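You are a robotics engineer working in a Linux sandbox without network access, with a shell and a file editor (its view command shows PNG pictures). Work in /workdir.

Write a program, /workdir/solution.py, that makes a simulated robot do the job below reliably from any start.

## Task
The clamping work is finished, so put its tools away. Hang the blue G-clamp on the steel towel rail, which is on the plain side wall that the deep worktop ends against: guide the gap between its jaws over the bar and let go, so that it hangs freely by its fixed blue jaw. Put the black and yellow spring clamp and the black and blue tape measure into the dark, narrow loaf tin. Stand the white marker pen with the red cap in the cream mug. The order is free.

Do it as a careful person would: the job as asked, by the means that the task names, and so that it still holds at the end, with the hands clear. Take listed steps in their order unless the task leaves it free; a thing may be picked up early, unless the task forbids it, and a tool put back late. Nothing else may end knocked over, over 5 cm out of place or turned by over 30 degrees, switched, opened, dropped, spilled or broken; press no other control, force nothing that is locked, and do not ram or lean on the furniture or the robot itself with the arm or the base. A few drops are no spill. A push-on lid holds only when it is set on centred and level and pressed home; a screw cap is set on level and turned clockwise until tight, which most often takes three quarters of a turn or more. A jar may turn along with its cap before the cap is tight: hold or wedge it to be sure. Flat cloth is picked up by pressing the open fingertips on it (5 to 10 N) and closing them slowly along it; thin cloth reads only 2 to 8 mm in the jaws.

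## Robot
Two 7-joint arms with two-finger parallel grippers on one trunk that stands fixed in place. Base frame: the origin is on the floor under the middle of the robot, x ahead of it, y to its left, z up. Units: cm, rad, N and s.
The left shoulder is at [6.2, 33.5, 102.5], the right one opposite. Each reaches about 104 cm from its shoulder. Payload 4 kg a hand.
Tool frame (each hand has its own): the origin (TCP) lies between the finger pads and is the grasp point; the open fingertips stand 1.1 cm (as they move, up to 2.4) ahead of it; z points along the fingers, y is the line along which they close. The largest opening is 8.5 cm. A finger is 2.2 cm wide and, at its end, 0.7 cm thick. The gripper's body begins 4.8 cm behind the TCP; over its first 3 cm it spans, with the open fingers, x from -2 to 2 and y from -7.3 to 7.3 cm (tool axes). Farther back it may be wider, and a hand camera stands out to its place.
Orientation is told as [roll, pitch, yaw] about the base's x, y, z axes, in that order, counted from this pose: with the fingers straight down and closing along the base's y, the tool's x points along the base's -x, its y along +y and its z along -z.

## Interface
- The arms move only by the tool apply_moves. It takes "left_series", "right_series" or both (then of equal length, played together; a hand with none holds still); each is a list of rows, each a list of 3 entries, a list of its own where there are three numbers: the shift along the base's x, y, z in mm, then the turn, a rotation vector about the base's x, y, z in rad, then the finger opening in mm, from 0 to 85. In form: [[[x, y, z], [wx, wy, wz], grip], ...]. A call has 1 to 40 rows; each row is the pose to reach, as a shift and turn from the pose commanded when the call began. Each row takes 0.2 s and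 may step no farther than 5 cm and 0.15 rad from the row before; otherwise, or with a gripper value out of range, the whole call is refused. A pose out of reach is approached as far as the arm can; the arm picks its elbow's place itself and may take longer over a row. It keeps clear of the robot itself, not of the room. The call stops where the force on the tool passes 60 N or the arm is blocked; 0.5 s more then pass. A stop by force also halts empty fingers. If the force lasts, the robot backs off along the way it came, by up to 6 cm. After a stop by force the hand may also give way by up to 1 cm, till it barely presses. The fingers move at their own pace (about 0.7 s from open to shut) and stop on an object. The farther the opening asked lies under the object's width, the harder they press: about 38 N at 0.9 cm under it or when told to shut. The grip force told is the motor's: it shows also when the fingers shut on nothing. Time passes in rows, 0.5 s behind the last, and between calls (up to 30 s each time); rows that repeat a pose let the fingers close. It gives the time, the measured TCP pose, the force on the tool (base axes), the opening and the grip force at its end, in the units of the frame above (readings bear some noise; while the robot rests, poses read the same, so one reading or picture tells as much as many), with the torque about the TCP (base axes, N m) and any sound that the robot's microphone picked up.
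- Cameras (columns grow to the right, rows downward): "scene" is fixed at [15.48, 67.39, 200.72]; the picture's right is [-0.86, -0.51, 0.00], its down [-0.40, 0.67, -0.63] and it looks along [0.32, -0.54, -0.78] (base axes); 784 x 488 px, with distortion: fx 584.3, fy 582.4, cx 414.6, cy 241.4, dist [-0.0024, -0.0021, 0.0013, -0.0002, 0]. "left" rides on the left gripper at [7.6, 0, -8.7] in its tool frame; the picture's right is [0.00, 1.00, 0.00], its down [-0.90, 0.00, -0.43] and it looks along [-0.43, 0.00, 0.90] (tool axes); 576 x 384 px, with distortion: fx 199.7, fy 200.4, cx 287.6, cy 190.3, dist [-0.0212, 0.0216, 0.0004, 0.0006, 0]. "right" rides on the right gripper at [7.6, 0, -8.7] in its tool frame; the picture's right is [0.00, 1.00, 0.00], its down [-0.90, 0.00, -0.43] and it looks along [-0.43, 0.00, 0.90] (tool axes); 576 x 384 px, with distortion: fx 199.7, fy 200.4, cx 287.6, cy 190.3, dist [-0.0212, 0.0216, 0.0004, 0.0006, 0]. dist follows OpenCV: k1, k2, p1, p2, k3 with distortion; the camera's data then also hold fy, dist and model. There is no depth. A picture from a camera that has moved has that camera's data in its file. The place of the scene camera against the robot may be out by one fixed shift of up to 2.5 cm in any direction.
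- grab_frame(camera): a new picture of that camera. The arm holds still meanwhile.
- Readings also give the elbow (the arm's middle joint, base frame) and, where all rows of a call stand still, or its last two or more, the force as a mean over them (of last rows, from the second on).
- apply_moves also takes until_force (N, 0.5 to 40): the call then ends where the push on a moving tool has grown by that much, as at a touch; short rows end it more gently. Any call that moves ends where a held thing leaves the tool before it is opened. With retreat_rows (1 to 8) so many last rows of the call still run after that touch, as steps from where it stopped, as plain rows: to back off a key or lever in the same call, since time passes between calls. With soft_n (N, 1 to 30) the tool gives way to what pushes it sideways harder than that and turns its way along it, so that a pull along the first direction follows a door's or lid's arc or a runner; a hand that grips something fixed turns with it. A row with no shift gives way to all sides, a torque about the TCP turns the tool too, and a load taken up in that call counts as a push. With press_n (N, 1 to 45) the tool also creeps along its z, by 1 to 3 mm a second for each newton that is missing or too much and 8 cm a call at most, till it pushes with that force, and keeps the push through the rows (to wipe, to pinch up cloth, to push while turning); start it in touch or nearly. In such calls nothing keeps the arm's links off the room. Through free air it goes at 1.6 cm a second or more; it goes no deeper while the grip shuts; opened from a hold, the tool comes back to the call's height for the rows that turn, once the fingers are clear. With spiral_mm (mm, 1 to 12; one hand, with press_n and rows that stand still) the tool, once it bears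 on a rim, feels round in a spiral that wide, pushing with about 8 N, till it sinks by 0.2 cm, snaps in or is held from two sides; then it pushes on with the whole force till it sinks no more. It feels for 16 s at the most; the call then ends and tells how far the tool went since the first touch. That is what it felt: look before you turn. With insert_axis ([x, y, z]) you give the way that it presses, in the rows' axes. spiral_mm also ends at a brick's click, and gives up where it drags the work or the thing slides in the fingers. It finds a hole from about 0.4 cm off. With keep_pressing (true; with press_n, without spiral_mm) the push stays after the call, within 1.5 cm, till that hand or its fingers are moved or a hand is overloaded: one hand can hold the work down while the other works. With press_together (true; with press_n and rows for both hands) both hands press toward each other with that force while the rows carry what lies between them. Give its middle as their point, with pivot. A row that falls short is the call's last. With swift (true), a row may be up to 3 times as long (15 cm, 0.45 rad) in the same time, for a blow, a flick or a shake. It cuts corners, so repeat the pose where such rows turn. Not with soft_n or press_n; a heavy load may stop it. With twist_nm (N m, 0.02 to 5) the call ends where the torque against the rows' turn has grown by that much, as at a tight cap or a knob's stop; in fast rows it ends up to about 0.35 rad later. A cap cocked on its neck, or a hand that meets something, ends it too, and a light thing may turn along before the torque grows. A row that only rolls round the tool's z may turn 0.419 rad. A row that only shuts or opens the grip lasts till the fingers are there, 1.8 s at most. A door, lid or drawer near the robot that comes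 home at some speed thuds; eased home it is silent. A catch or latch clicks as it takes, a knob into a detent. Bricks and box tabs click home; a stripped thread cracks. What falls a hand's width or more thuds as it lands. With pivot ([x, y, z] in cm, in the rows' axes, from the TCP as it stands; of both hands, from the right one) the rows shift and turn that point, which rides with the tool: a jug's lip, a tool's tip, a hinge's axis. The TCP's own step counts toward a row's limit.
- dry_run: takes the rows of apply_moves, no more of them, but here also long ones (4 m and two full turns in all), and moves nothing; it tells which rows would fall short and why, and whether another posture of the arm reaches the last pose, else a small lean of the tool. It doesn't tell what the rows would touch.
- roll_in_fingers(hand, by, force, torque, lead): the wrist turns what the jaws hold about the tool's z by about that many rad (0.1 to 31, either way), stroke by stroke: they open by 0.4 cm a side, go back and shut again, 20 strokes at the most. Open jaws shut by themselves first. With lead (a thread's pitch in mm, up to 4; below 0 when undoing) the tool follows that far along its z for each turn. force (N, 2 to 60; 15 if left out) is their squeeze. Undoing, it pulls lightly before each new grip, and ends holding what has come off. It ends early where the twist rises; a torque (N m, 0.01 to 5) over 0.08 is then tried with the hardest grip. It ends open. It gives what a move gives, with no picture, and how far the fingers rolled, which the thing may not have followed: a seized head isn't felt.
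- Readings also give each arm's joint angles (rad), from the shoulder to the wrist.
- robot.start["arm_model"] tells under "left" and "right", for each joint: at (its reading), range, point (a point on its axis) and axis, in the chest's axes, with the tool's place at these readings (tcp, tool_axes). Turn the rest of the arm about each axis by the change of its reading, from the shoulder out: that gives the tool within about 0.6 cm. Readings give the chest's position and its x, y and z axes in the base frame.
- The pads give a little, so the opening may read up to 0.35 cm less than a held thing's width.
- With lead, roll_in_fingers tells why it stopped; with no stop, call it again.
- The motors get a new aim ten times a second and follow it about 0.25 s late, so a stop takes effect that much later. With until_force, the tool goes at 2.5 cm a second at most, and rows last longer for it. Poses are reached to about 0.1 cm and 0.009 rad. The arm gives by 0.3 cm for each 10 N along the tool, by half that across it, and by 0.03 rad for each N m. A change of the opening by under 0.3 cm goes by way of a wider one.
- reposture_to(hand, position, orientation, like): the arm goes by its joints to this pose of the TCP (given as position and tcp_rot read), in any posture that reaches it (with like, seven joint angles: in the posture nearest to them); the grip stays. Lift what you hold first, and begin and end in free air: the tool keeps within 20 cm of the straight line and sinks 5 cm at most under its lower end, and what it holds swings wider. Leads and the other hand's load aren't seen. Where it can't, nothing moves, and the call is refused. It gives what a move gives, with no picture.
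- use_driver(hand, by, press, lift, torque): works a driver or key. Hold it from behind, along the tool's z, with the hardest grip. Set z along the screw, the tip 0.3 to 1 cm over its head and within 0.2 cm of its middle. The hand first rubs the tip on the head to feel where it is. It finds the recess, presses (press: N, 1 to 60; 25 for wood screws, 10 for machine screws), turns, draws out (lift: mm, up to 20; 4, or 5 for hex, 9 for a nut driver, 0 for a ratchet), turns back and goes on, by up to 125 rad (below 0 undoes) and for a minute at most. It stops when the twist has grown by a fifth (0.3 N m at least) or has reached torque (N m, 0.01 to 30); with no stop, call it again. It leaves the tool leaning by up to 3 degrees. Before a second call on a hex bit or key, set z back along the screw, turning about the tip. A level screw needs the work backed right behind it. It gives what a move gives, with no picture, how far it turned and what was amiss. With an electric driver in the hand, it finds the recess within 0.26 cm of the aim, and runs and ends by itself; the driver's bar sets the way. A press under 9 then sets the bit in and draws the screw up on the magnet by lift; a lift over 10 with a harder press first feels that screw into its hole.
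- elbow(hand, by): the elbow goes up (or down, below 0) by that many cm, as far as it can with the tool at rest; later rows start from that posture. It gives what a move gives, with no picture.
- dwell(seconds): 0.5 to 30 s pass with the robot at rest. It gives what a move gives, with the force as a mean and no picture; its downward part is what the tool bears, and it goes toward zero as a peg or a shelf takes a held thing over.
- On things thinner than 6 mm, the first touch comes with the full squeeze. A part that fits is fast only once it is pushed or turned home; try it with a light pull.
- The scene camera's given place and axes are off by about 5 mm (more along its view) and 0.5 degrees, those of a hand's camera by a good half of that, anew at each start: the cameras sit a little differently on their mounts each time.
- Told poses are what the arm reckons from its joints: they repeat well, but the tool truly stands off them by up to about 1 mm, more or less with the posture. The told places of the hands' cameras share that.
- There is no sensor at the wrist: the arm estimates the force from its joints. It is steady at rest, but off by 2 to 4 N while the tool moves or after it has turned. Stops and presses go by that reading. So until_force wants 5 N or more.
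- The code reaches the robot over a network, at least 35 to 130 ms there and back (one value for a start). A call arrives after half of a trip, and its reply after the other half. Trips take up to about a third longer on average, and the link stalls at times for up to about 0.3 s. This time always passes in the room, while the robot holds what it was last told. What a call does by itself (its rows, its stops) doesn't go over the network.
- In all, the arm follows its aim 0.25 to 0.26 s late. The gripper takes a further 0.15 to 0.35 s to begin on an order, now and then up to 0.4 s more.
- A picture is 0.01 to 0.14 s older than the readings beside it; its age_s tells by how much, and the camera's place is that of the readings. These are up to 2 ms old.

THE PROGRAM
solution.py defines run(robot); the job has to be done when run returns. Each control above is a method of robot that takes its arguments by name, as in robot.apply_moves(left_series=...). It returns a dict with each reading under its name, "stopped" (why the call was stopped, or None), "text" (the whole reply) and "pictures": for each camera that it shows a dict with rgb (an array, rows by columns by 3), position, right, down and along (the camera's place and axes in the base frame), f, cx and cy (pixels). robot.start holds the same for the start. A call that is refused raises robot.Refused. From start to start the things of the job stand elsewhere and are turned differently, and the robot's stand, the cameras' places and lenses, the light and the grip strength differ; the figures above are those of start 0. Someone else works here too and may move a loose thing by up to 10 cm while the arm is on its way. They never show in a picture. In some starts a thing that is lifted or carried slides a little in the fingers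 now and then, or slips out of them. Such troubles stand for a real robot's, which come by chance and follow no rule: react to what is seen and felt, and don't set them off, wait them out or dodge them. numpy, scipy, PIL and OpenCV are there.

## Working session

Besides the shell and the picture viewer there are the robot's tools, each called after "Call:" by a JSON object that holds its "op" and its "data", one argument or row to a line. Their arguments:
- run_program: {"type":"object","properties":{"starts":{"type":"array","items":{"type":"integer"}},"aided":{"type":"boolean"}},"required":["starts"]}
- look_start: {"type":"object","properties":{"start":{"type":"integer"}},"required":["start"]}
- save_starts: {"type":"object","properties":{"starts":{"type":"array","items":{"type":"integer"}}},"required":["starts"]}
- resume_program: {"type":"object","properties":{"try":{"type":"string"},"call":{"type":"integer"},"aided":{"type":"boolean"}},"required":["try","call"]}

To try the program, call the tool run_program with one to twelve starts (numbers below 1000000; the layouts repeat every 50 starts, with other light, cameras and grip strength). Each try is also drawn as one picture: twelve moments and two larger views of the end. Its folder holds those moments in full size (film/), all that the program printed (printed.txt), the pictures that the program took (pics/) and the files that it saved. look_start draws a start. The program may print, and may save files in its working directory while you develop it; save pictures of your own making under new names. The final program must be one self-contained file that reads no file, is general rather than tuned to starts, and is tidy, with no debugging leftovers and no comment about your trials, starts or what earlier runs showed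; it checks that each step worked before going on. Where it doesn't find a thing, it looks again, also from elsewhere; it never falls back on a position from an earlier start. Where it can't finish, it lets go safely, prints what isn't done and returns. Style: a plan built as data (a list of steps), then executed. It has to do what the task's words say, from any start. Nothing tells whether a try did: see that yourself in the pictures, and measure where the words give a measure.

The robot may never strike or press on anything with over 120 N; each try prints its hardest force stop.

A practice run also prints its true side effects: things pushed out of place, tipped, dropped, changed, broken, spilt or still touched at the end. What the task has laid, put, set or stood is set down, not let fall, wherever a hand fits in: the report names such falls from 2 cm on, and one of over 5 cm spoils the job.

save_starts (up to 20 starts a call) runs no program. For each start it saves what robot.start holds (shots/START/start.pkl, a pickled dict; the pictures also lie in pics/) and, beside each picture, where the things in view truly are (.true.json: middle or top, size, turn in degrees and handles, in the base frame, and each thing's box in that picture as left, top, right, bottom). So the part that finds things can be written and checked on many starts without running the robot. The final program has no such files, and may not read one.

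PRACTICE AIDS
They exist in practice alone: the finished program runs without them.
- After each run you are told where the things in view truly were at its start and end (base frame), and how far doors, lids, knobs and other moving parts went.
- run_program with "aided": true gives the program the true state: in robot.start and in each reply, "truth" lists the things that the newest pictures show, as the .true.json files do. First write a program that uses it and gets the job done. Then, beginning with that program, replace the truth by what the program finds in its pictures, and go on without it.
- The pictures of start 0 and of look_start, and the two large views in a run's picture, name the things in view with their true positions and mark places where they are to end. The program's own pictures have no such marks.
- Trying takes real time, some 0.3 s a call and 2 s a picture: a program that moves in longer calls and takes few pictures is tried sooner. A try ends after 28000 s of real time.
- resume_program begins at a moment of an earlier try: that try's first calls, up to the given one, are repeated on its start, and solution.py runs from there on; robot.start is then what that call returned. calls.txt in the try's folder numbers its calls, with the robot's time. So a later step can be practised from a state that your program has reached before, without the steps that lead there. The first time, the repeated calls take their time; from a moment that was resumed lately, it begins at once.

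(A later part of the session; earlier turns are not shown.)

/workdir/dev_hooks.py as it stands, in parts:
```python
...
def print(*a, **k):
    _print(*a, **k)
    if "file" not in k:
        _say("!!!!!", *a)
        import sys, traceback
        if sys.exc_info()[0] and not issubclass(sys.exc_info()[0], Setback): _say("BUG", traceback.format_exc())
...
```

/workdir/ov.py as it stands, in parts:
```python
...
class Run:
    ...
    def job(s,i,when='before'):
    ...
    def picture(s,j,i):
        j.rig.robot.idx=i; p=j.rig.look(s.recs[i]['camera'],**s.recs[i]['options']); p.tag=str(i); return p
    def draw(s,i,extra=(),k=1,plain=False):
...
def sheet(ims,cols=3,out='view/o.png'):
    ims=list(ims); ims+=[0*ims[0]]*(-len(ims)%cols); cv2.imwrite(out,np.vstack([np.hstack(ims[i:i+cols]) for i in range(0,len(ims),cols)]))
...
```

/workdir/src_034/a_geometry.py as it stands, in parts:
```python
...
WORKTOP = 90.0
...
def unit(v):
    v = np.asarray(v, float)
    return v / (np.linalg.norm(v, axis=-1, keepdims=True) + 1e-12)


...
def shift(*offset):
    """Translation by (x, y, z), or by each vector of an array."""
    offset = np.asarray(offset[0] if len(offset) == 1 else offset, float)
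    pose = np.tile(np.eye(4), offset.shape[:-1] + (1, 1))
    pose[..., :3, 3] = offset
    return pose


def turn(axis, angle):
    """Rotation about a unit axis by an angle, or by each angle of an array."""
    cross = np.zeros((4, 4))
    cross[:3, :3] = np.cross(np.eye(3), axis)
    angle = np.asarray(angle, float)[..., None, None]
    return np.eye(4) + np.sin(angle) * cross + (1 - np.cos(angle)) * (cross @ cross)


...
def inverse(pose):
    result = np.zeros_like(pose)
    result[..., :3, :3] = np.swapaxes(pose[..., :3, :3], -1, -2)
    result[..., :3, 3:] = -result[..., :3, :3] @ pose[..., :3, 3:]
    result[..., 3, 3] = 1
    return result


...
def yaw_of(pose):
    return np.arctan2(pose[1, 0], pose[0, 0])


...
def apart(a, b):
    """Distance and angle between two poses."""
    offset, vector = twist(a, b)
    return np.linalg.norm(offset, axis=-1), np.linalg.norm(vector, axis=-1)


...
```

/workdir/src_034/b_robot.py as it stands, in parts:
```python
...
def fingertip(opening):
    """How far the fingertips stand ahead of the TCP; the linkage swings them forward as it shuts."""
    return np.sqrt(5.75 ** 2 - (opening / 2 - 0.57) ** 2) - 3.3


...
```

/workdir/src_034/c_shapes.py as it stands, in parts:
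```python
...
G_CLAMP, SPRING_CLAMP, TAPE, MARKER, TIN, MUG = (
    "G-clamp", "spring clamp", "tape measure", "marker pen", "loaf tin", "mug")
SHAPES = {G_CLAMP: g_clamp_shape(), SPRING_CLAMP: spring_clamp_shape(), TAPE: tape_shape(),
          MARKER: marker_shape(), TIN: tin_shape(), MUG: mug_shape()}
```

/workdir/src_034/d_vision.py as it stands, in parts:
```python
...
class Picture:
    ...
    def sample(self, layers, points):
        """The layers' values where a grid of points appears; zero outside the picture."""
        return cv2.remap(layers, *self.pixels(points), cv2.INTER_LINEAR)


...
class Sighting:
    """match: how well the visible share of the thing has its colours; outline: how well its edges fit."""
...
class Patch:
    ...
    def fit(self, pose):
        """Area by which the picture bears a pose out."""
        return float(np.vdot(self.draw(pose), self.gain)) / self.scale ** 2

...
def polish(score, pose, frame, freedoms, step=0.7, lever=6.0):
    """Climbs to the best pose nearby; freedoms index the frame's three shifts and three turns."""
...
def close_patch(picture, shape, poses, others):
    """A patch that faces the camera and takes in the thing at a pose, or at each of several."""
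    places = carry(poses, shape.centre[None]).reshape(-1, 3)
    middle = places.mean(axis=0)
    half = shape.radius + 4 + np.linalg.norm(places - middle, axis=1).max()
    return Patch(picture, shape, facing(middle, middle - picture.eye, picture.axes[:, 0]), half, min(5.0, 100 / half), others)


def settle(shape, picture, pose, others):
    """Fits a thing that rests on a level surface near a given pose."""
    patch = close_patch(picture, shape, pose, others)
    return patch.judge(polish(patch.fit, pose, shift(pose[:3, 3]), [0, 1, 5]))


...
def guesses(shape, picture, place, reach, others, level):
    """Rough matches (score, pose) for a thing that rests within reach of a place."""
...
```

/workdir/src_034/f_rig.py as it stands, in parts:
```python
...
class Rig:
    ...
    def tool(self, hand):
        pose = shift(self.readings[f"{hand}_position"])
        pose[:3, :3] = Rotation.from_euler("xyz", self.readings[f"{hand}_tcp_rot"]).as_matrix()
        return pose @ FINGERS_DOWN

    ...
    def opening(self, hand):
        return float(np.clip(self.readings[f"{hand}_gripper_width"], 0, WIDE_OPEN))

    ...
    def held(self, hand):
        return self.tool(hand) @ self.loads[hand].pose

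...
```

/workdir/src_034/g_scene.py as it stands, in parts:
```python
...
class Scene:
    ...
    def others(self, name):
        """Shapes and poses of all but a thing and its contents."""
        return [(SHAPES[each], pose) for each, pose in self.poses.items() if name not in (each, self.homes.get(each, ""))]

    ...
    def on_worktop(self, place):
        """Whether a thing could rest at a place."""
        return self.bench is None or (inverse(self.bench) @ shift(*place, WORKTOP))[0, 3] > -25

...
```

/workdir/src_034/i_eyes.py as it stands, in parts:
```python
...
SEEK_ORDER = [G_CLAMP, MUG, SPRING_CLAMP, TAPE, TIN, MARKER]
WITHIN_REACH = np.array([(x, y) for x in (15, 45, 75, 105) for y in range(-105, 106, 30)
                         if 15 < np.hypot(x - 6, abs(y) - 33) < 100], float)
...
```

View /workdir/view/o.png

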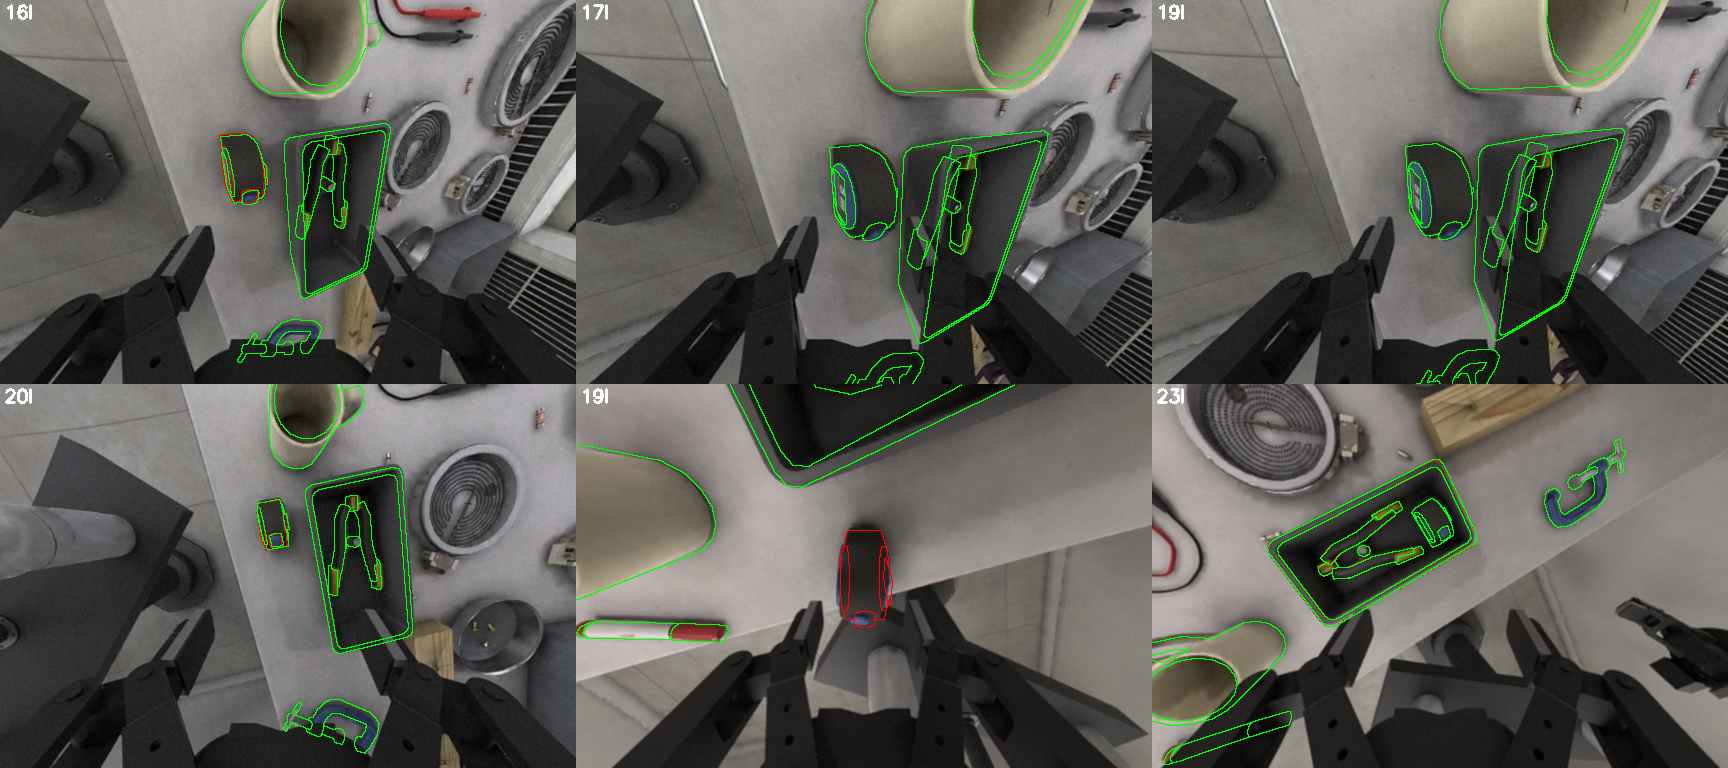

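```bash
cd /workdir; grep -n "hang the G" runs/034_start208/trace.txt | cut -c1-120; grep -v "viewpoint\|repost\|scan #\| look #\|spot.*\(mug\|tape\|tin\|marker\)" runs/034_start208/trace.txt | awk '/===== hang/{c++} c==1' | cut -c1-190 | sed 's/  */ /g' | head -60
```

```text
348: 451.5 148 ===== hang the G-clamp on the towel rail
409: 572.0 170 !!!!! hang the G-clamp on the towel rail: the G-clamp has shifted in the fingers
419: 587.7 171 !!!!! hang the G-clamp on the towel rail: the right hand has no way to the towel rail in this grasp
631: 864.1 276 ===== hang the G-clamp on the towel rail
634: 865.5 287 !!!!! hang the G-clamp on the towel rail: no grasp of the G-clamp leads to the towel rail
651: 865.5 289 !!!!! hang the G-clamp on the towel rail: the G-clamp was not found
824:1054.7 340 ===== hang the G-clamp on the towel rail
842:1056.0 342 !!!!! hang the G-clamp on the towel rail: the G-clamp was not found
853:1073.6 342 !!!!! Not done: put the tape measure into the loaf tin; hang the G-clamp on the towel rail
 451.5 148 ===== hang the G-clamp on the towel rail
 451.5 157 best grasp G-clamp left c9.8 lean44 w2.3
 451.5 157 PICK G-clamp left c9.8 lean44 w2.3 at[-3.6 0.4 0.4] z[ 0. -0.59 -0.81] y[1. 0. 0.] bite0.76
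 478.5 157 spot #44l G-clamp (65.6 23.5 91.0 y64) m0.92 v1.00 o0.59 d0.41
 478.5 158 spot #44l G-clamp (65.6 23.5 91.0 y62) m0.92 v1.00 o0.59 d0.30
 481.3 158 apply_ l (62.4 21.0 104.5 y153) w4.28/0 F [ 0. -4. 2.] 
 485.4 158 apply_ l (59.8 22.5 96.2 y152) w4.28/0 F [-0. -1. -1.] 
 485.4 158 spot #45l G-clamp (66.0 23.2 91.0 y64) m0.94 v0.97 o0.59 d0.84
 485.4 158 confirm #45l G-clamp True
 489.1 158 apply_ l (62.7 20.9 92.4 y152) w4.28/0 F [-1. 3. -1.] 
 490.5 158 apply_ l (62.8 20.9 92.5 y152) w2.23/30 F [ 0. -0. -2.] 
 495.8 158 apply_ l (63.1 21.7 107.1 y-168) w2.23/29 F [-0. -2. -4.] 
 497.6 158 apply_ l (63.0 21.6 115.7 y-168) w2.23/29 F [-1. -1. -4.] 
 497.6 160 fit_load #46l d3.11 at[-3.5 -0. -0.1] z[ 0.23 -0.51 -0.83] y[0.97 0.01 0.25]
 497.6 161 PLACE towel rail left c7.5 lean90 w2.2 (69.1 -32.2 102.6 y-45)
 497.6 162 HANDOVER at[0.4 1. 1.9] z[0. 0. 1.] y[-0. -1. 0.]
 513.6 163 fit_load #47l #48r d0.39 at[-3.5 0.1 -0.1] z[ 0.22 -0.47 -0.86] y[0.97 0.01 0.25]
 516.4 163 apply_ r (64.6 21.3 117.2 y162) w8.50/0 F [ 0. 1. -2.] 
 520.1 163 apply_ r (67.0 29.0 117.1 y161) w8.50/0 F [-1. -0. 0.] 
 522.0 163 apply_ r (66.9 29.0 117.2 y161) w7.60/29 F [-3. -1. 0.] 
 523.4 163 apply_ l (66.0 30.1 121.2 y-166) w4.20/0 F [-1. -2. 0.] 
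 525.1 163 apply_ l (64.1 37.9 121.6 y-166) w4.20/0 F [-1. -2. 2.] 
 542.4 165 fit_load #49r d10.12 at[2.9 1.7 1.3] z[0.63 0.37 0.68] y[ 0.3 -0.93 0.23]
 542.4 165 PLACE towel rail None 
 542.4 168 HANDOVER at[-3.6 -0.2 -0.5] z[ 0. -0.59 -0.81] y[-1. -0. 0.]
 547.4 168 apply_ l (31.0 32.9 130.5 y-91) w8.50/0 F [ 0. 4. -2.] 
 572.0 170 fit_load #50l #51r d3.41 at[4. 2.8 1.8] z[0.47 0.56 0.68] y[ 0.43 -0.82 0.38]
 572.0 170 !!!!! hang the G-clamp on the towel rail: the G-clamp has shifted in the fingers
 587.7 171 fit_load #52r d1.65 at[3.6 2.8 3. ] z[0.47 0.43 0.77] y[ 0.43 -0.88 0.23]
 587.7 171 PLACE towel rail None 
 587.7 171 HANDOVER None
 587.7 171 !!!!! hang the G-clamp on the towel rail: the right hand has no way to the towel rail in this grasp
 587.7 171 ===== False
 587.7 171 ===== set down what is held
 587.7 173 fit_load #53r d1.47 at[3.2 2.6 3.6] z[0.48 0.28 0.83] y[ 0.48 -0.88 0.02]
 587.7 173 PLACE worktop right c4.5 lean30 w7.6 (61.6 19.5 92.2 y60)
 587.7 192 HANDOVER None
 619.3 195 fit_load #54l #55r d4.76 at[2.1 2.2 2.5] z[0.69 0.03 0.72] y[ 0.33 -0.9 -0.28]
 619.3 196 PLACE worktop right c2.5 lean41 w7.5 (65.6 23.5 92.7 y31)
 625.8 198 fit_load #56l #57r d9.42 at[0.1 2. 1.7] z[-0.07 0.34 0.94] y[ 0.04 -0.94 0.34]
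 625.8 198 PLACE worktop right c2.9 lean36 w7.4 (65.6 23.5 92.0 y147)
 632.3 199 REFUSED right from [0.778, 0.723, 0.117, 1.033, 1.909, -0.091, -0.881] to [0.72, 0.59, -0.14, 1.19, 1.34, 0.61, -1.36] other [-0.005, -0.251, -0.002, 1.251, 0.0, 1.848, 1.604]
 640.0 200 fit_load #58l #59r d1.42 at[-0.1 1.8 1. ] z[-0.13 0.5 0.85] y[-0.04 -0.86 0.5 ]
 640.0 201 PLACE worktop right c1.1 lean46 w7.1 (65.6 23.5 92.0 y147)
 645.3 202 fit_load #60l #61r d0.00 at[-0.1 1.8 1. ] z[-0.13 0.5 0.85] y[-0.04 -0.86 0.5 ]
 645.3 202 PLACE worktop right c0.7 lean46 w7.1 (65.6 23.5 92.0 y147)
 649.0 202 apply_ r (65.9 24.3 100.5 y-35) w7.12/28 F [-2. 0. -5.] 
 651.0 202 apply_ r (66.0 24.4 97.0 y-35) w7.12/28 F [-0. -0. -4.] 
 655.4 202 dwell after: stopped in row 19 (right hand): the force on the tool changed by as much as was asked; the commanded pose now lies on the row's line, as far along as the tool got
 656.7 202 apply_ r (66.0 24.4 93.7 y-35) w1.03/29 F [-1. 1. -2.] 
 658.7 202 apply_ r (66.0 24.4 94.0 y-36) w8.50/0 F [ 0. -1. 2.] 
 661.6 202 apply_ r (63.5 21.6 107.7 y-35) w8.50/0 F [ 1. 0. -3.] 
 661.6 202 ===== True
 661.6 202 ===== take the hands clear
 673.8 202 ===== True
 673.8 202 ===== put the tape measure into the loaf tin
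 693.6 225 best grasp tape measure left c4.4 lean24 w3.5
 693.6 225 PICK tape measure left c4.4 lean24 w3.5 at[0.4 0. 0. ] z[ 0.41 0. -0.91] y[-0. 1. 0.] bite1.80
 717.2 229 best grasp tape measure left c3.5 lean36 w3.5
 717.2 229 PICK tape measure left c3.5 lean36 w3.5 at[-0.5 -0. 0.1] z[-0.59 -0. -0.81] y[ 0. -1. -0.] bite1.73
```

```bash
cd /workdir; sed -n '/ 478.5 /,/ 587.7 /p' runs/034_start208/trace.txt | grep "repost\|apply_ r\|look #" | cut -c1-130 | sed 's/  */ /g'; sed -n 631,652p runs/034_start208/trace.txt | cut -c1-170; sed -n 84,100p src/c_shapes.py; python ov.py 034_start208 46 47 48 49 50 51 52 60 61
```

```text
 478.5 157 repost l (62.4 21.0 104.4 y153) w8.47/0 F [ 1. -4. 2.] 
 478.5 157 look #44l [ 52. 26. 106.]
 485.4 158 look #45l [50. 28. 98.]
 497.6 158 look #46l [ 54. 29. 117.]
 502.8 162 repost l (66.0 30.1 121.2 y-167) w2.23/30 F [-0. -2. -4.] 
 506.4 162 repost r (64.3 -32.7 131.6 y68) w8.50/0 F [ 0. -6. 4.] 
 509.9 162 repost r (80.5 -9.4 130.9 y100) w8.50/0 F [ 1. -5. 4.] 
 513.6 162 repost r (64.2 21.4 117.1 y161) w8.50/0 F [ 1. -4. 3.] 
 513.6 162 look #47l [ 57. 37. 119.]
 513.6 162 look #48r [ 59. 14. 124.]
 516.4 163 apply_ r (64.6 21.3 117.2 y162) w8.50/0 F [ 0. 1. -2.] 
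 520.1 163 apply_ r (67.0 29.0 117.1 y161) w8.50/0 F [-1. -0. 0.] 
 522.0 163 apply_ r (66.9 29.0 117.2 y161) w7.60/29 F [-3. -1. 0.] 
 528.7 164 repost l (56.2 38.2 121.0 y149) w4.20/0 F [-0. -2. 1.] 
 531.4 164 repost l (49.0 40.4 117.9 y79) w4.20/0 F [ 1. 4. -1.] 
 534.1 164 repost l (42.4 45.3 115.3 y46) w4.20/0 F [-1. 6. -2.] 
 536.8 164 repost l (41.1 39.7 119.0 y0) w4.20/0 F [ 1. 6. -3.] 
 539.6 164 repost l (37.2 34.9 124.8 y-46) w4.20/0 F [ 1. 4. -3.] 
 542.4 164 repost l (30.9 32.9 130.5 y-91) w4.20/0 F [ 0. 4. -2.] 
 542.4 164 look #49r [ 62. 22. 124.]
 550.5 168 repost r (63.8 26.9 117.8 y174) w7.56/28 F [-0. -0. -4.] 
 553.5 168 repost r (60.2 24.0 121.2 y175) w7.56/28 F [ 1. 0. -2.] 
 556.8 168 repost r (56.6 19.6 126.5 y155) w7.56/28 F [ 0. -0. -1.] 
 560.4 168 repost l (54.6 47.2 132.4 y-69) w8.50/0 F [-1. 6. -3.] 
 563.4 168 repost l (72.3 50.0 134.8 y-74) w8.50/0 F [-1. 6. -2.] 
 566.3 168 repost l (78.3 38.9 128.4 y-106) w8.50/0 F [ 0. 5. -3.] 
 569.3 168 repost l (63.6 27.4 121.2 y-150) w8.50/0 F [-3. 5. -4.] 
 571.1 168 repost l (53.6 28.9 120.3 y-173) w8.50/0 F [-1. 7. -3.] 
 572.0 168 repost l (53.2 26.3 120.1 y-175) w8.50/0 F [-2. 7. -5.] 
 572.0 168 look #50l [ 45. 34. 121.]
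 572.0 168 look #51r [ 51. 15. 117.]
 574.8 170 repost l (53.5 29.0 120.2 y-173) w8.50/0 F [-2. 6. -1.] 
 578.0 170 repost l (77.0 35.8 124.4 y-120) w8.50/0 F [ 1. 6. -5.] 
 581.3 170 repost l (76.1 49.3 133.1 y-79) w8.50/0 F [-0. 6. -4.] 
 584.5 170 repost l (57.5 48.4 132.6 y-68) w8.50/0 F [ 1. 5. -2.] 
 587.7 170 repost l (30.9 32.9 130.6 y-91) w8.50/0 F [-1. 3. -2.] 
 864.1 276 ===== hang the G-clamp on the towel rail
 865.5 276    apply_ l (5.0 111.0 106.5 y-111) w8.50/0 F [ 0.  0. -1.]  
 865.5 276    best grasp G-clamp None
 865.5 287 !!!!! hang the G-clamp on the towel rail: no grasp of the G-clamp leads to the towel rail
 865.5 287    viewpoint left None
 865.5 287    viewpoint right None
 865.5 287    viewpoint left None
 865.5 287    viewpoint right None
 865.5 287    viewpoint left None
 865.5 288    viewpoint right None
 865.5 288    viewpoint left None
 865.5 288    viewpoint right None
 865.5 288    viewpoint left None
 865.5 288    viewpoint right None
 865.5 288    viewpoint left None
 865.5 288    viewpoint right None
 865.5 288    viewpoint left None
 865.5 289    viewpoint right None
 865.5 289    viewpoint left None
 865.5 289    viewpoint right None
 865.5 289 !!!!! hang the G-clamp on the towel rail: the G-clamp was not found
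 865.5 289 ===== False
def g_clamp_shape():
    """x runs from the screw's handle to the fixed jaw, y from the jaws to the spine."""
    line = [(-3.6, -1.2), (-3.6, 1.1), (-2.85, 3.0), (-0.95, 3.75), (6.2, 3.75), (8.1, 3.0), (8.85, 1.1), (8.85, -2.0)]
    parts = rods("blue", line, 2.2, 1.5) + [
        rod("blue", (7.6, -2.3, 0), (8.7, -2.3, 0), 2.2), rod("blue", (-4.8, -2.3, 0), (-2.5, -2.3, 0), 2.4),
        rod("steel", (-9.7, -2.3, 0), (-4.8, -2.3, 0), 1.2), rod("steel", (-2.5, -2.3, 0), (1.9, -2.3, 0), 1.2),
        rod("steel", (1.9, -2.3, 0), (2.8, -2.3, 0), 2.2), rod("steel", (-9.1, -5.0, 0), (-9.1, 1.0, 0), 0.6)]
    across_all = [Site((x, 0.98, 0), Y, 7.7, 1.8) for x in (-0.7, -0.2, 0.4)]
    on_spine = [Site((x, 3.75, 0), Y, 2.2, 1.5, 1.5) for x in (1.1, 2.4, 3.6, 4.6)]
    sites = across_all + on_spine + [Site((-3.6, 0.1, 0), X, 2.3, 1.5, 1.5)]
    return Shape(parts, "blue", [shift(0, 0, 1.05) @ turn(X, roll) for roll in (-0.1, np.pi + 0.1)], sites, weight=7.0, balance=(1.0, 0.5, 0))


def spring_clamp_shape():
    """x runs from the handles to the jaws."""
    parts = [rod("yellow", (5.5, 0, 0), (7.55, 0, 0), 1.45, 2.0), rod("", (0.6, 0, -1.1), (0.6, 0, 1.1), 1.4)]
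    for side in (-1, 1):
```

View /workdir/view/o.png

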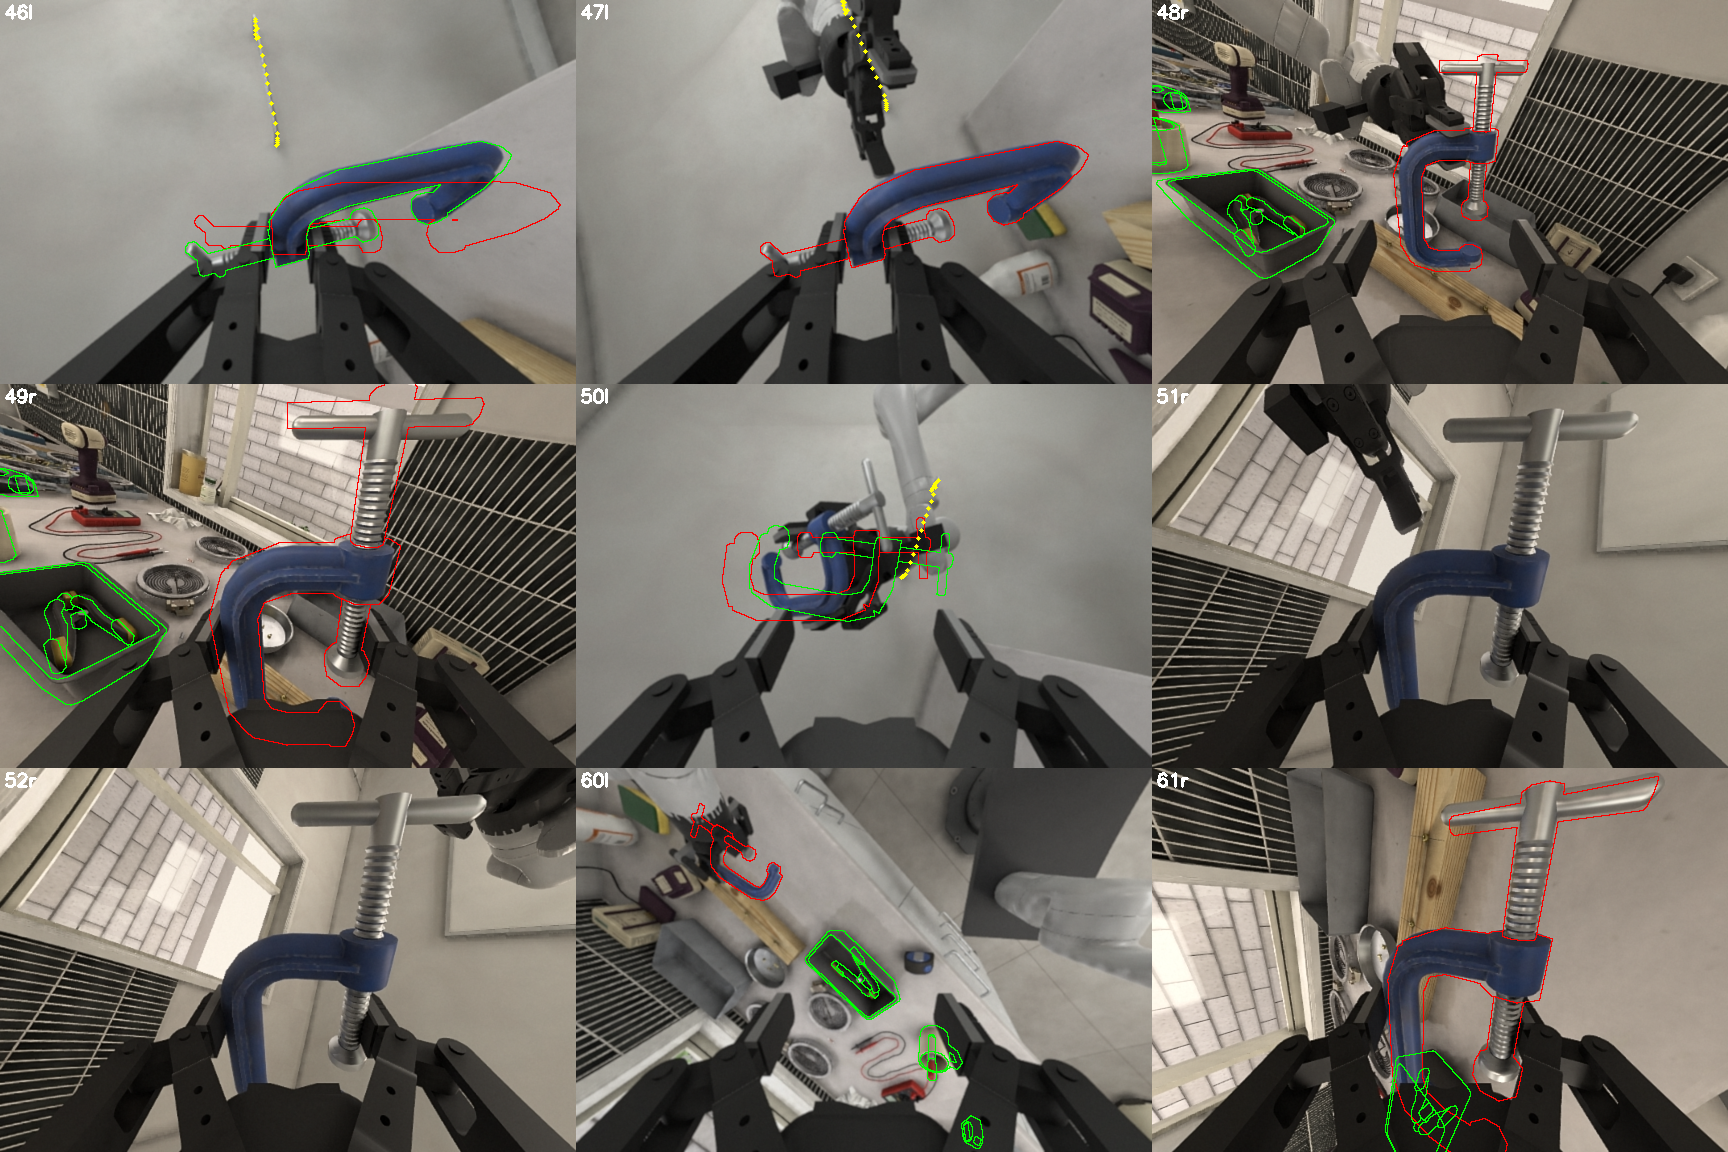

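```bash
cd /workdir; grep "scan #\|spot.*G-cl" runs/034_start208/trace.txt | awk '$1>660' | cut -c1-190 | head -12; cat > tq.py <<'EOF'
from ov import *
R=Run('034_start208'); i=49; j=R.job(i); p=R.picture(j,i); hand='right'
load=j.rig.loads[hand]; tool=j.rig.tool(hand); shape=SHAPES[load.name]; believed=j.rig.held(hand)
wrong=tool@R.recs[i]['after']['loads'][hand][1]
pads = tool @ shift(0, 0, fingertip(j.rig.opening(hand)) - 0.8)
seeds = pads @ turn(Y, np.radians([0, -15, 15])) @ inverse(pads) @ believed
patch=close_patch(p,shape,seeds,j.eyes.others(load.name))
print(shape.colours,patch.scale,patch.eye)
for n,P in (('believed',believed),('wrong',wrong),('polished',polish(patch.fit,believed,pads,[0,2,4,3,5]))):
    c=patch.draw(P); print(n,patch.fit(P),(c*patch.gain).sum(axis=(0,1))/patch.scale**2,c.sum(axis=(0,1))/patch.scale**2, apart(P,believed))
ims=[]
for k in range(2):
    g=np.clip(128+100*patch.gain[...,k],0,255).astype(np.uint8); im=np.dstack([g]*3)
    for P,col in ((believed,(0,0,255)),(wrong,(0,255,0))):
        L=patch.draw(P)[...,k].astype(np.uint8); im[cv2.morphologyEx(L,cv2.MORPH_GRADIENT,np.ones((2,2)))>0]=col
    ims.append(cv2.resize(im,None,fx=3,fy=3,interpolation=0))
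sheet(ims,2)
EOF
python tq.py
```

```text
 681.8 212    scan #62l mu(22.3 73.4 90.0 y164) lo(45.5 52.6 90.0 y135) sp(44.8 54.8 91.7 y128) ma(22.9 73.4 97.6 y-144)
 693.6 220    scan #63l mu(22.3 73.4 90.0 y164) lo(45.5 52.6 90.0 y135) sp(44.8 54.8 91.7 y128) ma(22.9 73.4 97.6 y-144) ta(4.9 109.2 93.3 y63)
 739.3 236    scan #67l mu(22.3 73.4 90.0 y164) lo(45.5 52.6 90.0 y135) sp(44.8 54.8 91.7 y128) ma(22.9 73.4 97.6 y-144) ta(5.1 111.5 93.3 y-108)
 774.8 249    scan #71l mu(22.3 73.4 90.0 y164) lo(45.5 52.6 90.0 y135) sp(44.8 54.8 91.7 y128) ma(22.9 73.4 97.6 y-144) ta(5.4 111.6 93.3 y-110) G-(4.4 155.7 91.0 y45)
 807.3 259    scan #75l mu(22.3 73.4 90.0 y164) lo(45.5 52.6 90.0 y135) sp(44.8 54.8 91.7 y128) ma(22.9 73.4 97.6 y-144) ta(5.2 111.5 93.3 y-108) G-(4.4 155.7 91.0 y45)
 838.5 267    scan #79l mu(22.3 73.4 90.0 y164) lo(45.5 52.6 90.0 y135) sp(44.8 54.8 91.7 y128) ma(22.9 73.4 97.6 y-144) ta(5.1 111.6 93.3 y-110) G-(4.4 155.7 91.0 y45)
 901.3 290    scan #83l mu(22.3 73.4 90.0 y164) lo(45.5 52.6 90.0 y135) sp(44.8 54.8 91.7 y128) ma(22.9 73.4 97.6 y-144) ta(5.3 111.6 93.3 y-107) G-(4.4 155.7 91.0 y45)
 937.7 300    scan #87l mu(22.3 73.4 90.0 y164) lo(45.5 52.6 90.0 y135) sp(44.8 54.8 91.7 y128) ma(22.9 73.4 97.6 y-144) ta(5.2 111.6 93.3 y-108) G-(4.4 155.7 91.0 y45)
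 969.2 310    scan #91l mu(22.3 73.4 90.0 y164) lo(45.5 52.6 90.0 y135) sp(44.8 54.8 91.7 y128) ma(22.9 73.4 97.6 y-144) ta(5.3 111.6 93.3 y-109) G-(4.4 155.7 91.0 y45)
 998.8 319    scan #95l mu(22.3 73.4 90.0 y164) lo(45.5 52.6 90.0 y135) sp(44.8 54.8 91.7 y128) ma(22.9 73.4 97.6 y-144) ta(5.2 111.5 93.3 y-109) G-(4.4 155.7 91.0 y45)
1027.8 328    scan #99l mu(22.3 73.4 90.0 y164) lo(45.5 52.6 90.0 y135) sp(44.8 54.8 91.7 y128) ma(22.9 73.4 97.6 y-144) ta(5.2 111.6 93.3 y-108) G-(4.4 155.7 91.0 y45)
['blue', 'steel'] 5.0 [  0.     0.   -11.06]
believed 25.294091796875 [17.16  8.14] [55.84 47.96] (np.float64(0.0), np.float64(2.4061998922449195e-16))
wrong 67.23962890625 [ 0.1  67.13] [  8.6  512.32] (np.float64(1.8152930199959227), np.float64(0.8472003514220484))
polished 30.1078076171875 [20.79  9.31] [46.76 48.92] (np.float64(0.8717495502294139), np.float64(0.04748320880438787))
```

View /workdir/view/o.png

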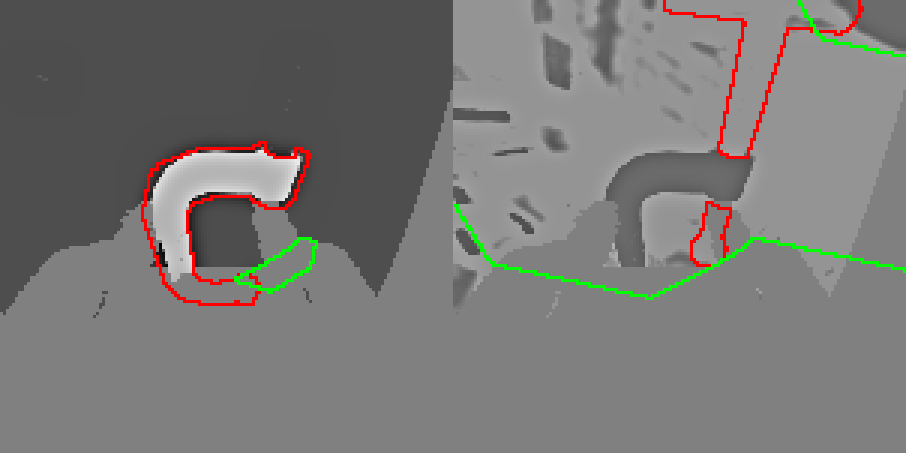

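```bash
cd /workdir; cat > decoy.py <<'EOF'
from ov import *
import random
random.seed(int(sys.argv[1])); runs=sorted(glob.glob('runs/03[0-24]_*')); random.shuffle(runs); t0=time.time()
for d in runs:
    if time.time()-t0>float(sys.argv[2]): break
    R=Run(os.path.basename(d)); ids=[i for i,r in enumerate(R.recs) if r['camera']!='scene' and i>7 and r['before']['rail'] is not None and not r['before']['loads']]
    for i in random.sample(ids,2):
        j=R.job(i); p=R.picture(j,i); poses=dict(j.scene.poses); rail=j.scene.rail
        tin=poses.get(TIN)
        if tin is None: continue
        fr=shift(tin[:3,3])@turn(Z,yaw_of(j.scene.bench))
        places=[w for w in WITHIN_REACH if np.linalg.norm(w-p.eye[:2])<55 and j.scene.on_worktop(w)]
        for n in SEEK_ORDER:
            others=[(SHAPES[k],P) for k,P in poses.items() if k!=n]
            rough=sorted((g for w in places for g in guesses(SHAPES[n],p,w,16,others,WORKTOP) if n not in poses or np.linalg.norm(g[1][:2,3]-poses[n][:2,3])>SHAPES[n].radius+5),key=lambda g:-g[0])
            ss=[settle(SHAPES[n],p,P,others) for s,P in rough[:4]]
            s=max(ss,key=lambda s:s.rank,default=Sighting())
            if s.merit>0.42 and j.scene.on_worktop(s.pose[:2,3]):
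                line=p.eye-s.pose[:3,3]
                print(n,d[5:],i,'m%.2f v%.2f o%.2f'%(s.match,s.visible,s.outline),'from tin',(inverse(fr)@s.pose)[:2,3].round(0),'dist %.0f up %.2f'%(np.linalg.norm(line),unit(line)[2]),flush=True)
EOF
(OMP_NUM_THREADS=1 python decoy.py 1 400 > /tmp/d1.txt 2>&1 &) ; OMP_NUM_THREADS=1 python decoy.py 2 400 > /tmp/d2.txt 2>&1; sleep 15; sort /tmp/d1.txt /tmp/d2.txt | head -90
```

```text
loaf tin 030_start107 8 m0.63 v0.89 o0.27 from tin [-28.  20.] dist 45 up 0.80
loaf tin 030_start107 8 m0.63 v0.89 o0.27 from tin [-28.  20.] dist 45 up 0.80
loaf tin 030_start50 27 m0.79 v0.57 o0.20 from tin [  0. -11.] dist 34 up 0.80
loaf tin 030_start50 27 m0.79 v0.57 o0.20 from tin [  0. -11.] dist 34 up 0.80
loaf tin 030_start55 32 m0.51 v0.89 o0.18 from tin [-27.  16.] dist 31 up 0.76
loaf tin 030_start63 38 m0.46 v0.93 o0.10 from tin [-25.  16.] dist 29 up 0.82
loaf tin 030_start67 8 m0.56 v0.84 o0.11 from tin [-27.   0.] dist 38 up 0.84
loaf tin 030_start83 8 m0.70 v0.85 o0.32 from tin [-31.  27.] dist 43 up 0.82
loaf tin 030_start86 21 m0.47 v0.95 o0.17 from tin [-26.   5.] dist 44 up 0.78
loaf tin 031_start87 8 m0.76 v0.79 o0.33 from tin [-34.  19.] dist 36 up 0.85
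loaf tin 032_start101 25 m0.51 v0.80 o0.09 from tin [-24.  12.] dist 32 up 0.81
loaf tin 032_start120 35 m0.72 v0.83 o0.26 from tin [-29.  36.] dist 38 up 0.61
loaf tin 032_start120 42 m0.64 v0.77 o0.19 from tin [-27.  35.] dist 39 up 0.81
loaf tin 032_start133 12 m0.62 v0.58 o0.11 from tin [-34.   6.] dist 46 up 0.84
loaf tin 032_start133 68 m0.71 v0.56 o0.16 from tin [-29.   5.] dist 49 up 0.80
loaf tin 032_start55 18 m0.52 v0.89 o0.17 from tin [-27.  15.] dist 31 up 0.76
loaf tin 034_start206 35 m0.78 v0.47 o0.16 from tin [-30.  30.] dist 46 up 0.74
loaf tin 034_start206 38 m0.66 v0.70 o0.17 from tin [-28. -26.] dist 38 up 0.80
loaf tin 034_start215 18 m0.57 v0.70 o0.17 from tin [-28.   9.] dist 33 up 0.78
loaf tin 034_start215 19 m0.67 v0.99 o0.28 from tin [-36.   5.] dist 40 up 0.83
loaf tin 034_start218 43 m0.70 v0.57 o0.22 from tin [-32. -28.] dist 42 up 0.84
loaf tin 034_start218 45 m0.63 v0.76 o0.19 from tin [-32. -27.] dist 40 up 0.83
marker pen 030_start107 8 m0.69 v0.64 o0.19 from tin [20. 20.] dist 47 up 0.75
marker pen 030_start107 8 m0.69 v0.64 o0.19 from tin [20. 20.] dist 47 up 0.75
marker pen 030_start37 39 m0.71 v0.64 o0.19 from tin [19. 18.] dist 48 up 0.65
marker pen 030_start63 68 m0.78 v0.43 o0.12 from tin [13. 26.] dist 63 up 0.49
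marker pen 030_start67 23 m0.62 v0.86 o0.30 from tin [25. 49.] dist 66 up 0.27
marker pen 030_start70 35 m0.59 v0.80 o0.34 from tin [29. 30.] dist 61 up 0.24
marker pen 030_start70 42 m0.66 v0.70 o0.31 from tin [26. 32.] dist 54 up 0.64
marker pen 030_start86 21 m0.75 v0.59 o0.18 from tin [14. 30.] dist 47 up 0.70
marker pen 030_start86 31 m0.79 v0.42 o0.36 from tin [33. 43.] dist 62 up 0.22
marker pen 030_start86 31 m0.79 v0.42 o0.36 from tin [33. 43.] dist 62 up 0.22
marker pen 032_start113 30 m0.83 v0.98 o0.63 from tin [-1. 25.] dist 41 up 0.78
marker pen 032_start117 25 m0.86 v0.80 o0.47 from tin [ 5. 19.] dist 31 up 0.44
marker pen 032_start120 35 m0.76 v0.66 o0.27 from tin [26. 18.] dist 39 up 0.57
marker pen 032_start152 17 m0.77 v0.66 o0.32 from tin [30. 24.] dist 53 up 0.51
marker pen 032_start152 24 m0.44 v0.99 o0.26 from tin [16. 25.] dist 44 up 0.73
marker pen 032_start83 25 m0.60 v0.69 o0.19 from tin [22. 20.] dist 50 up 0.42
marker pen 032_start83 8 m0.51 v0.99 o0.37 from tin [25. 45.] dist 62 up 0.53
marker pen 034_start203 17 m0.47 v0.99 o0.34 from tin [-17.  48.] dist 47 up 0.36
marker pen 034_start203 33 m0.46 v0.94 o0.54 from tin [-17.   4.] dist 45 up 0.75
marker pen 034_start204 23 m0.73 v0.57 o0.16 from tin [-1. 26.] dist 29 up 0.64
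marker pen 034_start209 37 m0.87 v0.75 o0.42 from tin [-2. 34.] dist 27 up 0.58
marker pen 034_start209 90 m0.92 v0.45 o0.39 from tin [-1. 39.] dist 59 up 0.59
marker pen 034_start211 35 m0.61 v0.99 o0.36 from tin [25. 44.] dist 46 up 0.68
marker pen 034_start212 37 m0.80 v0.97 o0.58 from tin [-8. 31.] dist 39 up 0.85
mug 030_start131 24 m0.61 v0.83 o0.26 from tin [ 10. -20.] dist 39 up 0.83
mug 030_start131 24 m0.61 v0.83 o0.26 from tin [ 10. -20.] dist 39 up 0.83
mug 030_start37 22 m0.58 v1.00 o0.29 from tin [ 10. -20.] dist 40 up 0.83
mug 030_start55 21 m0.55 v1.00 o0.27 from tin [ 11. -18.] dist 41 up 0.84
mug 030_start67 23 m0.76 v1.00 o0.37 from tin [-2. 27.] dist 34 up 0.54
mug 030_start70 33 m0.59 v0.98 o0.28 from tin [ 11. -19.] dist 43 up 0.86
mug 030_start70 35 m0.87 v0.51 o0.35 from tin [-6. 21.] dist 31 up 0.50
mug 030_start83 8 m0.72 v0.62 o0.38 from tin [-12.  83.] dist 66 up 0.54
mug 032_start113 30 m0.43 v1.00 o0.29 from tin [ 10. -20.] dist 39 up 0.83
mug 032_start83 24 m0.58 v0.71 o0.24 from tin [ 10. -20.] dist 40 up 0.83
mug 032_start83 25 m0.89 v0.93 o0.45 from tin [-5. 28.] dist 30 up 0.73
mug 034_start203 34 m0.47 v1.00 o0.05 from tin [  7. -63.] dist 36 up 0.72
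mug 034_start209 60 m0.45 v1.00 o0.28 from tin [ 10. -21.] dist 36 up 0.93
mug 034_start209 90 m0.47 v1.00 o0.31 from tin [ 10. -33.] dist 45 up 0.81
mug 034_start211 36 m0.46 v1.00 o0.14 from tin [  8. -41.] dist 28 up 0.91
mug 034_start216 28 m0.42 v1.00 o0.28 from tin [ 11. -19.] dist 44 up 0.87
spring clamp 032_start133 12 m0.80 v0.99 o0.52 from tin [-13.  -7.] dist 38 up 1.00
spring clamp 034_start203 34 m0.49 v1.00 o0.09 from tin [ 17. -70.] dist 45 up 0.56
spring clamp 034_start214 54 m0.86 v0.45 o0.15 from tin [  9. -72.] dist 56 up 0.37
tape measure 030_start83 8 m0.58 v0.99 o-0.01 from tin [13. 67.] dist 54 up 0.59
tape measure 031_start81 10 m0.50 v0.94 o0.01 from tin [-10. -45.] dist 29 up 0.92
tape measure 032_start63 36 m0.48 v1.00 o0.01 from tin [ -7. -29.] dist 31 up 0.96
tape measure 034_start214 20 m0.80 v0.91 o0.74 from tin [-9.  6.] dist 30 up 0.99
```

```bash
cd /workdir; grep -v "viewpoint\|repost\|scan #\| look #\|spot.*\(mug\|G-cl\|marker\)" runs/034_start216/trace.txt | awk '$1>=120 && $1<=370' | cut -c1-150 | sed 's/  */ /g' | grep -v "apply_.*F \[[^]]*\] *$" | head -70
```

```text
 123.5 183 spot #8l spring clamp (64.9 13.6 91.2 y72) m0.82 v0.99 o0.57 d1.85
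 123.5 184 spot #8l spring clamp (64.9 13.6 91.2 y72) m0.82 v0.99 o0.57 d1.85
 123.5 184 spot #8l tape measure (59.5 29.6 93.3 y86) m0.76 v0.99 o0.79 d0.39
 123.5 185 spot #8l loaf tin (74.7 24.8 90.0 y90) m0.72 v0.92 o0.37 d0.21
 123.5 185 ===== True
 123.5 185 ===== put the spring clamp into the loaf tin
 123.5 194 best grasp spring clamp left c4.7 lean24 w1.5
 123.5 194 PICK spring clamp left c4.7 lean24 w1.5 at[-2.1 2.7 0. ] z[ 0.4 -0.09 -0.91] y[0.22 0.97 0. ] bite1.10
 141.8 194 spot #9l spring clamp (64.3 13.1 91.2 y71) m0.87 v0.99 o0.61 d0.79
 141.8 195 spot #9l tape measure (58.8 29.1 93.3 y90) m0.39 v0.68 o0.53 d1.06
 141.8 195 spot #9l loaf tin (71.6 22.9 90.0 y73) m0.67 v0.88 o0.31 d7.40
 141.8 195 spot #9l spring clamp (64.4 13.2 91.2 y72) m0.88 v0.99 o0.62 d0.14
 148.6 195 spot #10l spring clamp (64.5 13.2 91.2 y71) m0.87 v0.92 o0.57 d0.19
 148.6 195 confirm #10l spring clamp True
 157.7 196 fit_load #11l d0.41 at[-1.8 2.6 -0.2] z[ 0.41 -0.09 -0.91] y[0.22 0.97 0. ]
 157.7 198 PLACE loaf tin left c4.9 lean31 w1.6 (74.0 21.7 93.3 y-89)
 157.7 206 HANDOVER None
 190.8 209 fit_load #12l #13r d1.06 at[-2.5 2.8 0.2] z[ 0.45 -0.1 -0.89] y[0.22 0.97 0. ]
 190.8 209 spot #13r loaf tin (73.8 23.7 90.0 y91) m0.75 v0.92 o0.36 d1.53
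 190.8 209 confirm #12l #13r loaf tin False
 190.8 209 !!!!! put the spring clamp into the loaf tin: the loaf tin is no longer where it was
 199.8 211 spot #14l loaf tin (74.6 24.6 90.0 y91) m0.87 v0.65 o0.32 d0.53
 199.8 212 spot #14l tape measure (57.3 32.5 93.3 y-4) m0.45 v0.49 o0.03 d8.84
 199.8 212 spot #14l loaf tin (74.6 24.6 90.0 y91) m0.87 v0.65 o0.32 d0.53
 211.8 214 spot #15r loaf tin (74.1 23.1 90.0 y91) m0.81 v1.00 o0.45 d1.95
 211.8 215 spot #15r tape measure (59.1 29.1 93.3 y87) m0.72 v1.00 o0.73 d0.67
 211.8 215 spot #15r loaf tin (74.1 23.1 90.0 y91) m0.81 v1.00 o0.45 d1.95
 218.5 215 fit_load #16l d0.80 at[-2. 2.7 -0.1] z[ 0.42 -0.1 -0.9 ] y[ 0.22 0.97 -0. ]
 218.5 216 PLACE loaf tin left c4.3 lean32 w1.6 (73.6 19.9 93.3 y-88)
 218.5 216 HANDOVER None
 229.9 218 fit_load #17l #18r d0.72 at[-2.5 2.8 -0.2] z[ 0.39 -0.09 -0.92] y[ 0.22 0.97 -0. ]
 229.9 218 spot #18r loaf tin (74.3 23.4 90.0 y89) m0.75 v0.95 o0.40 d0.65
 229.9 218 confirm #17l #18r loaf tin True
 229.9 219 PLACE loaf tin left c3.0 lean31 w1.6 (73.6 19.9 93.3 y-88)
 241.1 219 dwell after: stopped in row 19 (left hand): the force on the tool changed by as much as was asked; the commanded pose now lies on the ro
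 242.5 219 !!!!! put the spring clamp into the loaf tin: the left hand met something 2.3 cm before its aim
 254.5 220 spot #19r loaf tin (73.4 24.1 90.0 y89) m0.72 v0.78 o0.34 d1.69
 254.5 221 spot #19r tape measure (58.9 29.7 93.3 y85) m0.55 v0.99 o0.74 d0.74
 254.5 221 spot #19r loaf tin (73.4 24.1 90.0 y89) m0.72 v0.78 o0.34 d1.69
 259.3 223 spot #20r loaf tin (73.6 24.1 90.0 y87) m0.80 v0.72 o0.32 d1.86
 259.3 223 spot #20r tape measure (59.0 29.3 93.3 y89) m0.76 v0.46 o0.38 d0.62
 262.9 224 spot #21r loaf tin (73.8 23.6 90.0 y88) m0.69 v0.60 o0.26 d1.15
 262.9 225 spot #21r tape measure (59.2 29.3 93.3 y83) m0.66 v0.99 o0.75 d0.70
 262.9 225 spot #21r loaf tin (73.8 23.6 90.0 y88) m0.69 v0.60 o0.26 d1.15
 267.6 226 spot #22r loaf tin (73.8 24.0 90.0 y88) m0.78 v0.64 o0.30 d1.43
 267.6 227 spot #22r tape measure (59.2 29.2 93.3 y85) m0.71 v0.99 o0.78 d0.22
 267.6 227 spot #22r loaf tin (73.8 24.0 90.0 y88) m0.78 v0.64 o0.30 d1.43
 273.8 228 fit_load #23l d4.21 at[-1.9 2.7 -0.8] z[ 0.08 -0.02 -1. ] y[0.22 0.97 0. ]
 273.8 229 PLACE loaf tin left c5.0 lean26 w1.6 (73.3 26.4 94.3 y-91)
 273.8 229 HANDOVER None
 285.0 231 fit_load #24l #25r d1.08 at[-2.6 2.8 -0.2] z[ 0.09 -0.02 -1. ] y[0.22 0.97 0. ]
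 285.0 231 spot #25r loaf tin (73.7 23.2 90.0 y89) m0.69 v0.98 o0.33 d0.87
 285.0 231 confirm #24l #25r loaf tin True
 285.0 232 PLACE loaf tin left c3.8 lean26 w1.6 (73.3 26.4 94.3 y-91)
 297.4 232 spot #27r loaf tin (73.4 23.3 90.0 y86) m0.78 v0.65 o0.29 d1.35
 297.4 232 confirm #26l #27r loaf tin True
 308.0 234 spot #28l tape measure (58.9 30.3 93.3 y85) m0.83 v0.95 o0.68 d1.17
 308.0 234 spot #28l loaf tin (73.8 24.8 90.0 y89) m0.83 v0.99 o0.45 d0.96
 308.0 234 at_home #28l spring clamp True (74.3 27.4 91.7 y-88) (74.3 27.4 91.7 y-88) m0.96 v0.62 o0.27
 308.0 234 ===== True
 308.0 234 ===== put the tape measure into the loaf tin
 308.0 240 best grasp tape measure left c4.7 lean24 w3.5
 308.0 240 PICK tape measure left c4.7 lean24 w3.5 at[ 0. 0. -0.1] z[ 0. 0. -1.] y[ 0. -1. 0.] bite0.84
 323.5 241 spot #29l tape measure (58.3 30.1 93.3 y84) m0.86 v1.00 o0.87 d1.32
 323.5 241 spot #29l loaf tin (73.1 24.5 90.0 y88) m0.71 v0.90 o0.38 d1.03
 323.5 241 spot #29l tape measure (58.3 30.1 93.3 y83) m0.85 v1.00 o0.85 d0.09
 330.4 242 spot #30l tape measure (58.3 30.0 93.3 y82) m0.90 v1.00 o0.88 d0.16
 330.4 242 confirm #30l tape measure True
 333.6 242 apply_ l (57.6 30.1 97.2 y83) w5.52/0 F [-2. -1. 1.] stopped in row 10 (left hand): the force on the tool changed by as much as was ask
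 333.6 242 !!!!! put the tape measure into the loaf tin: the left hand met something 2.5 cm before its aim
```

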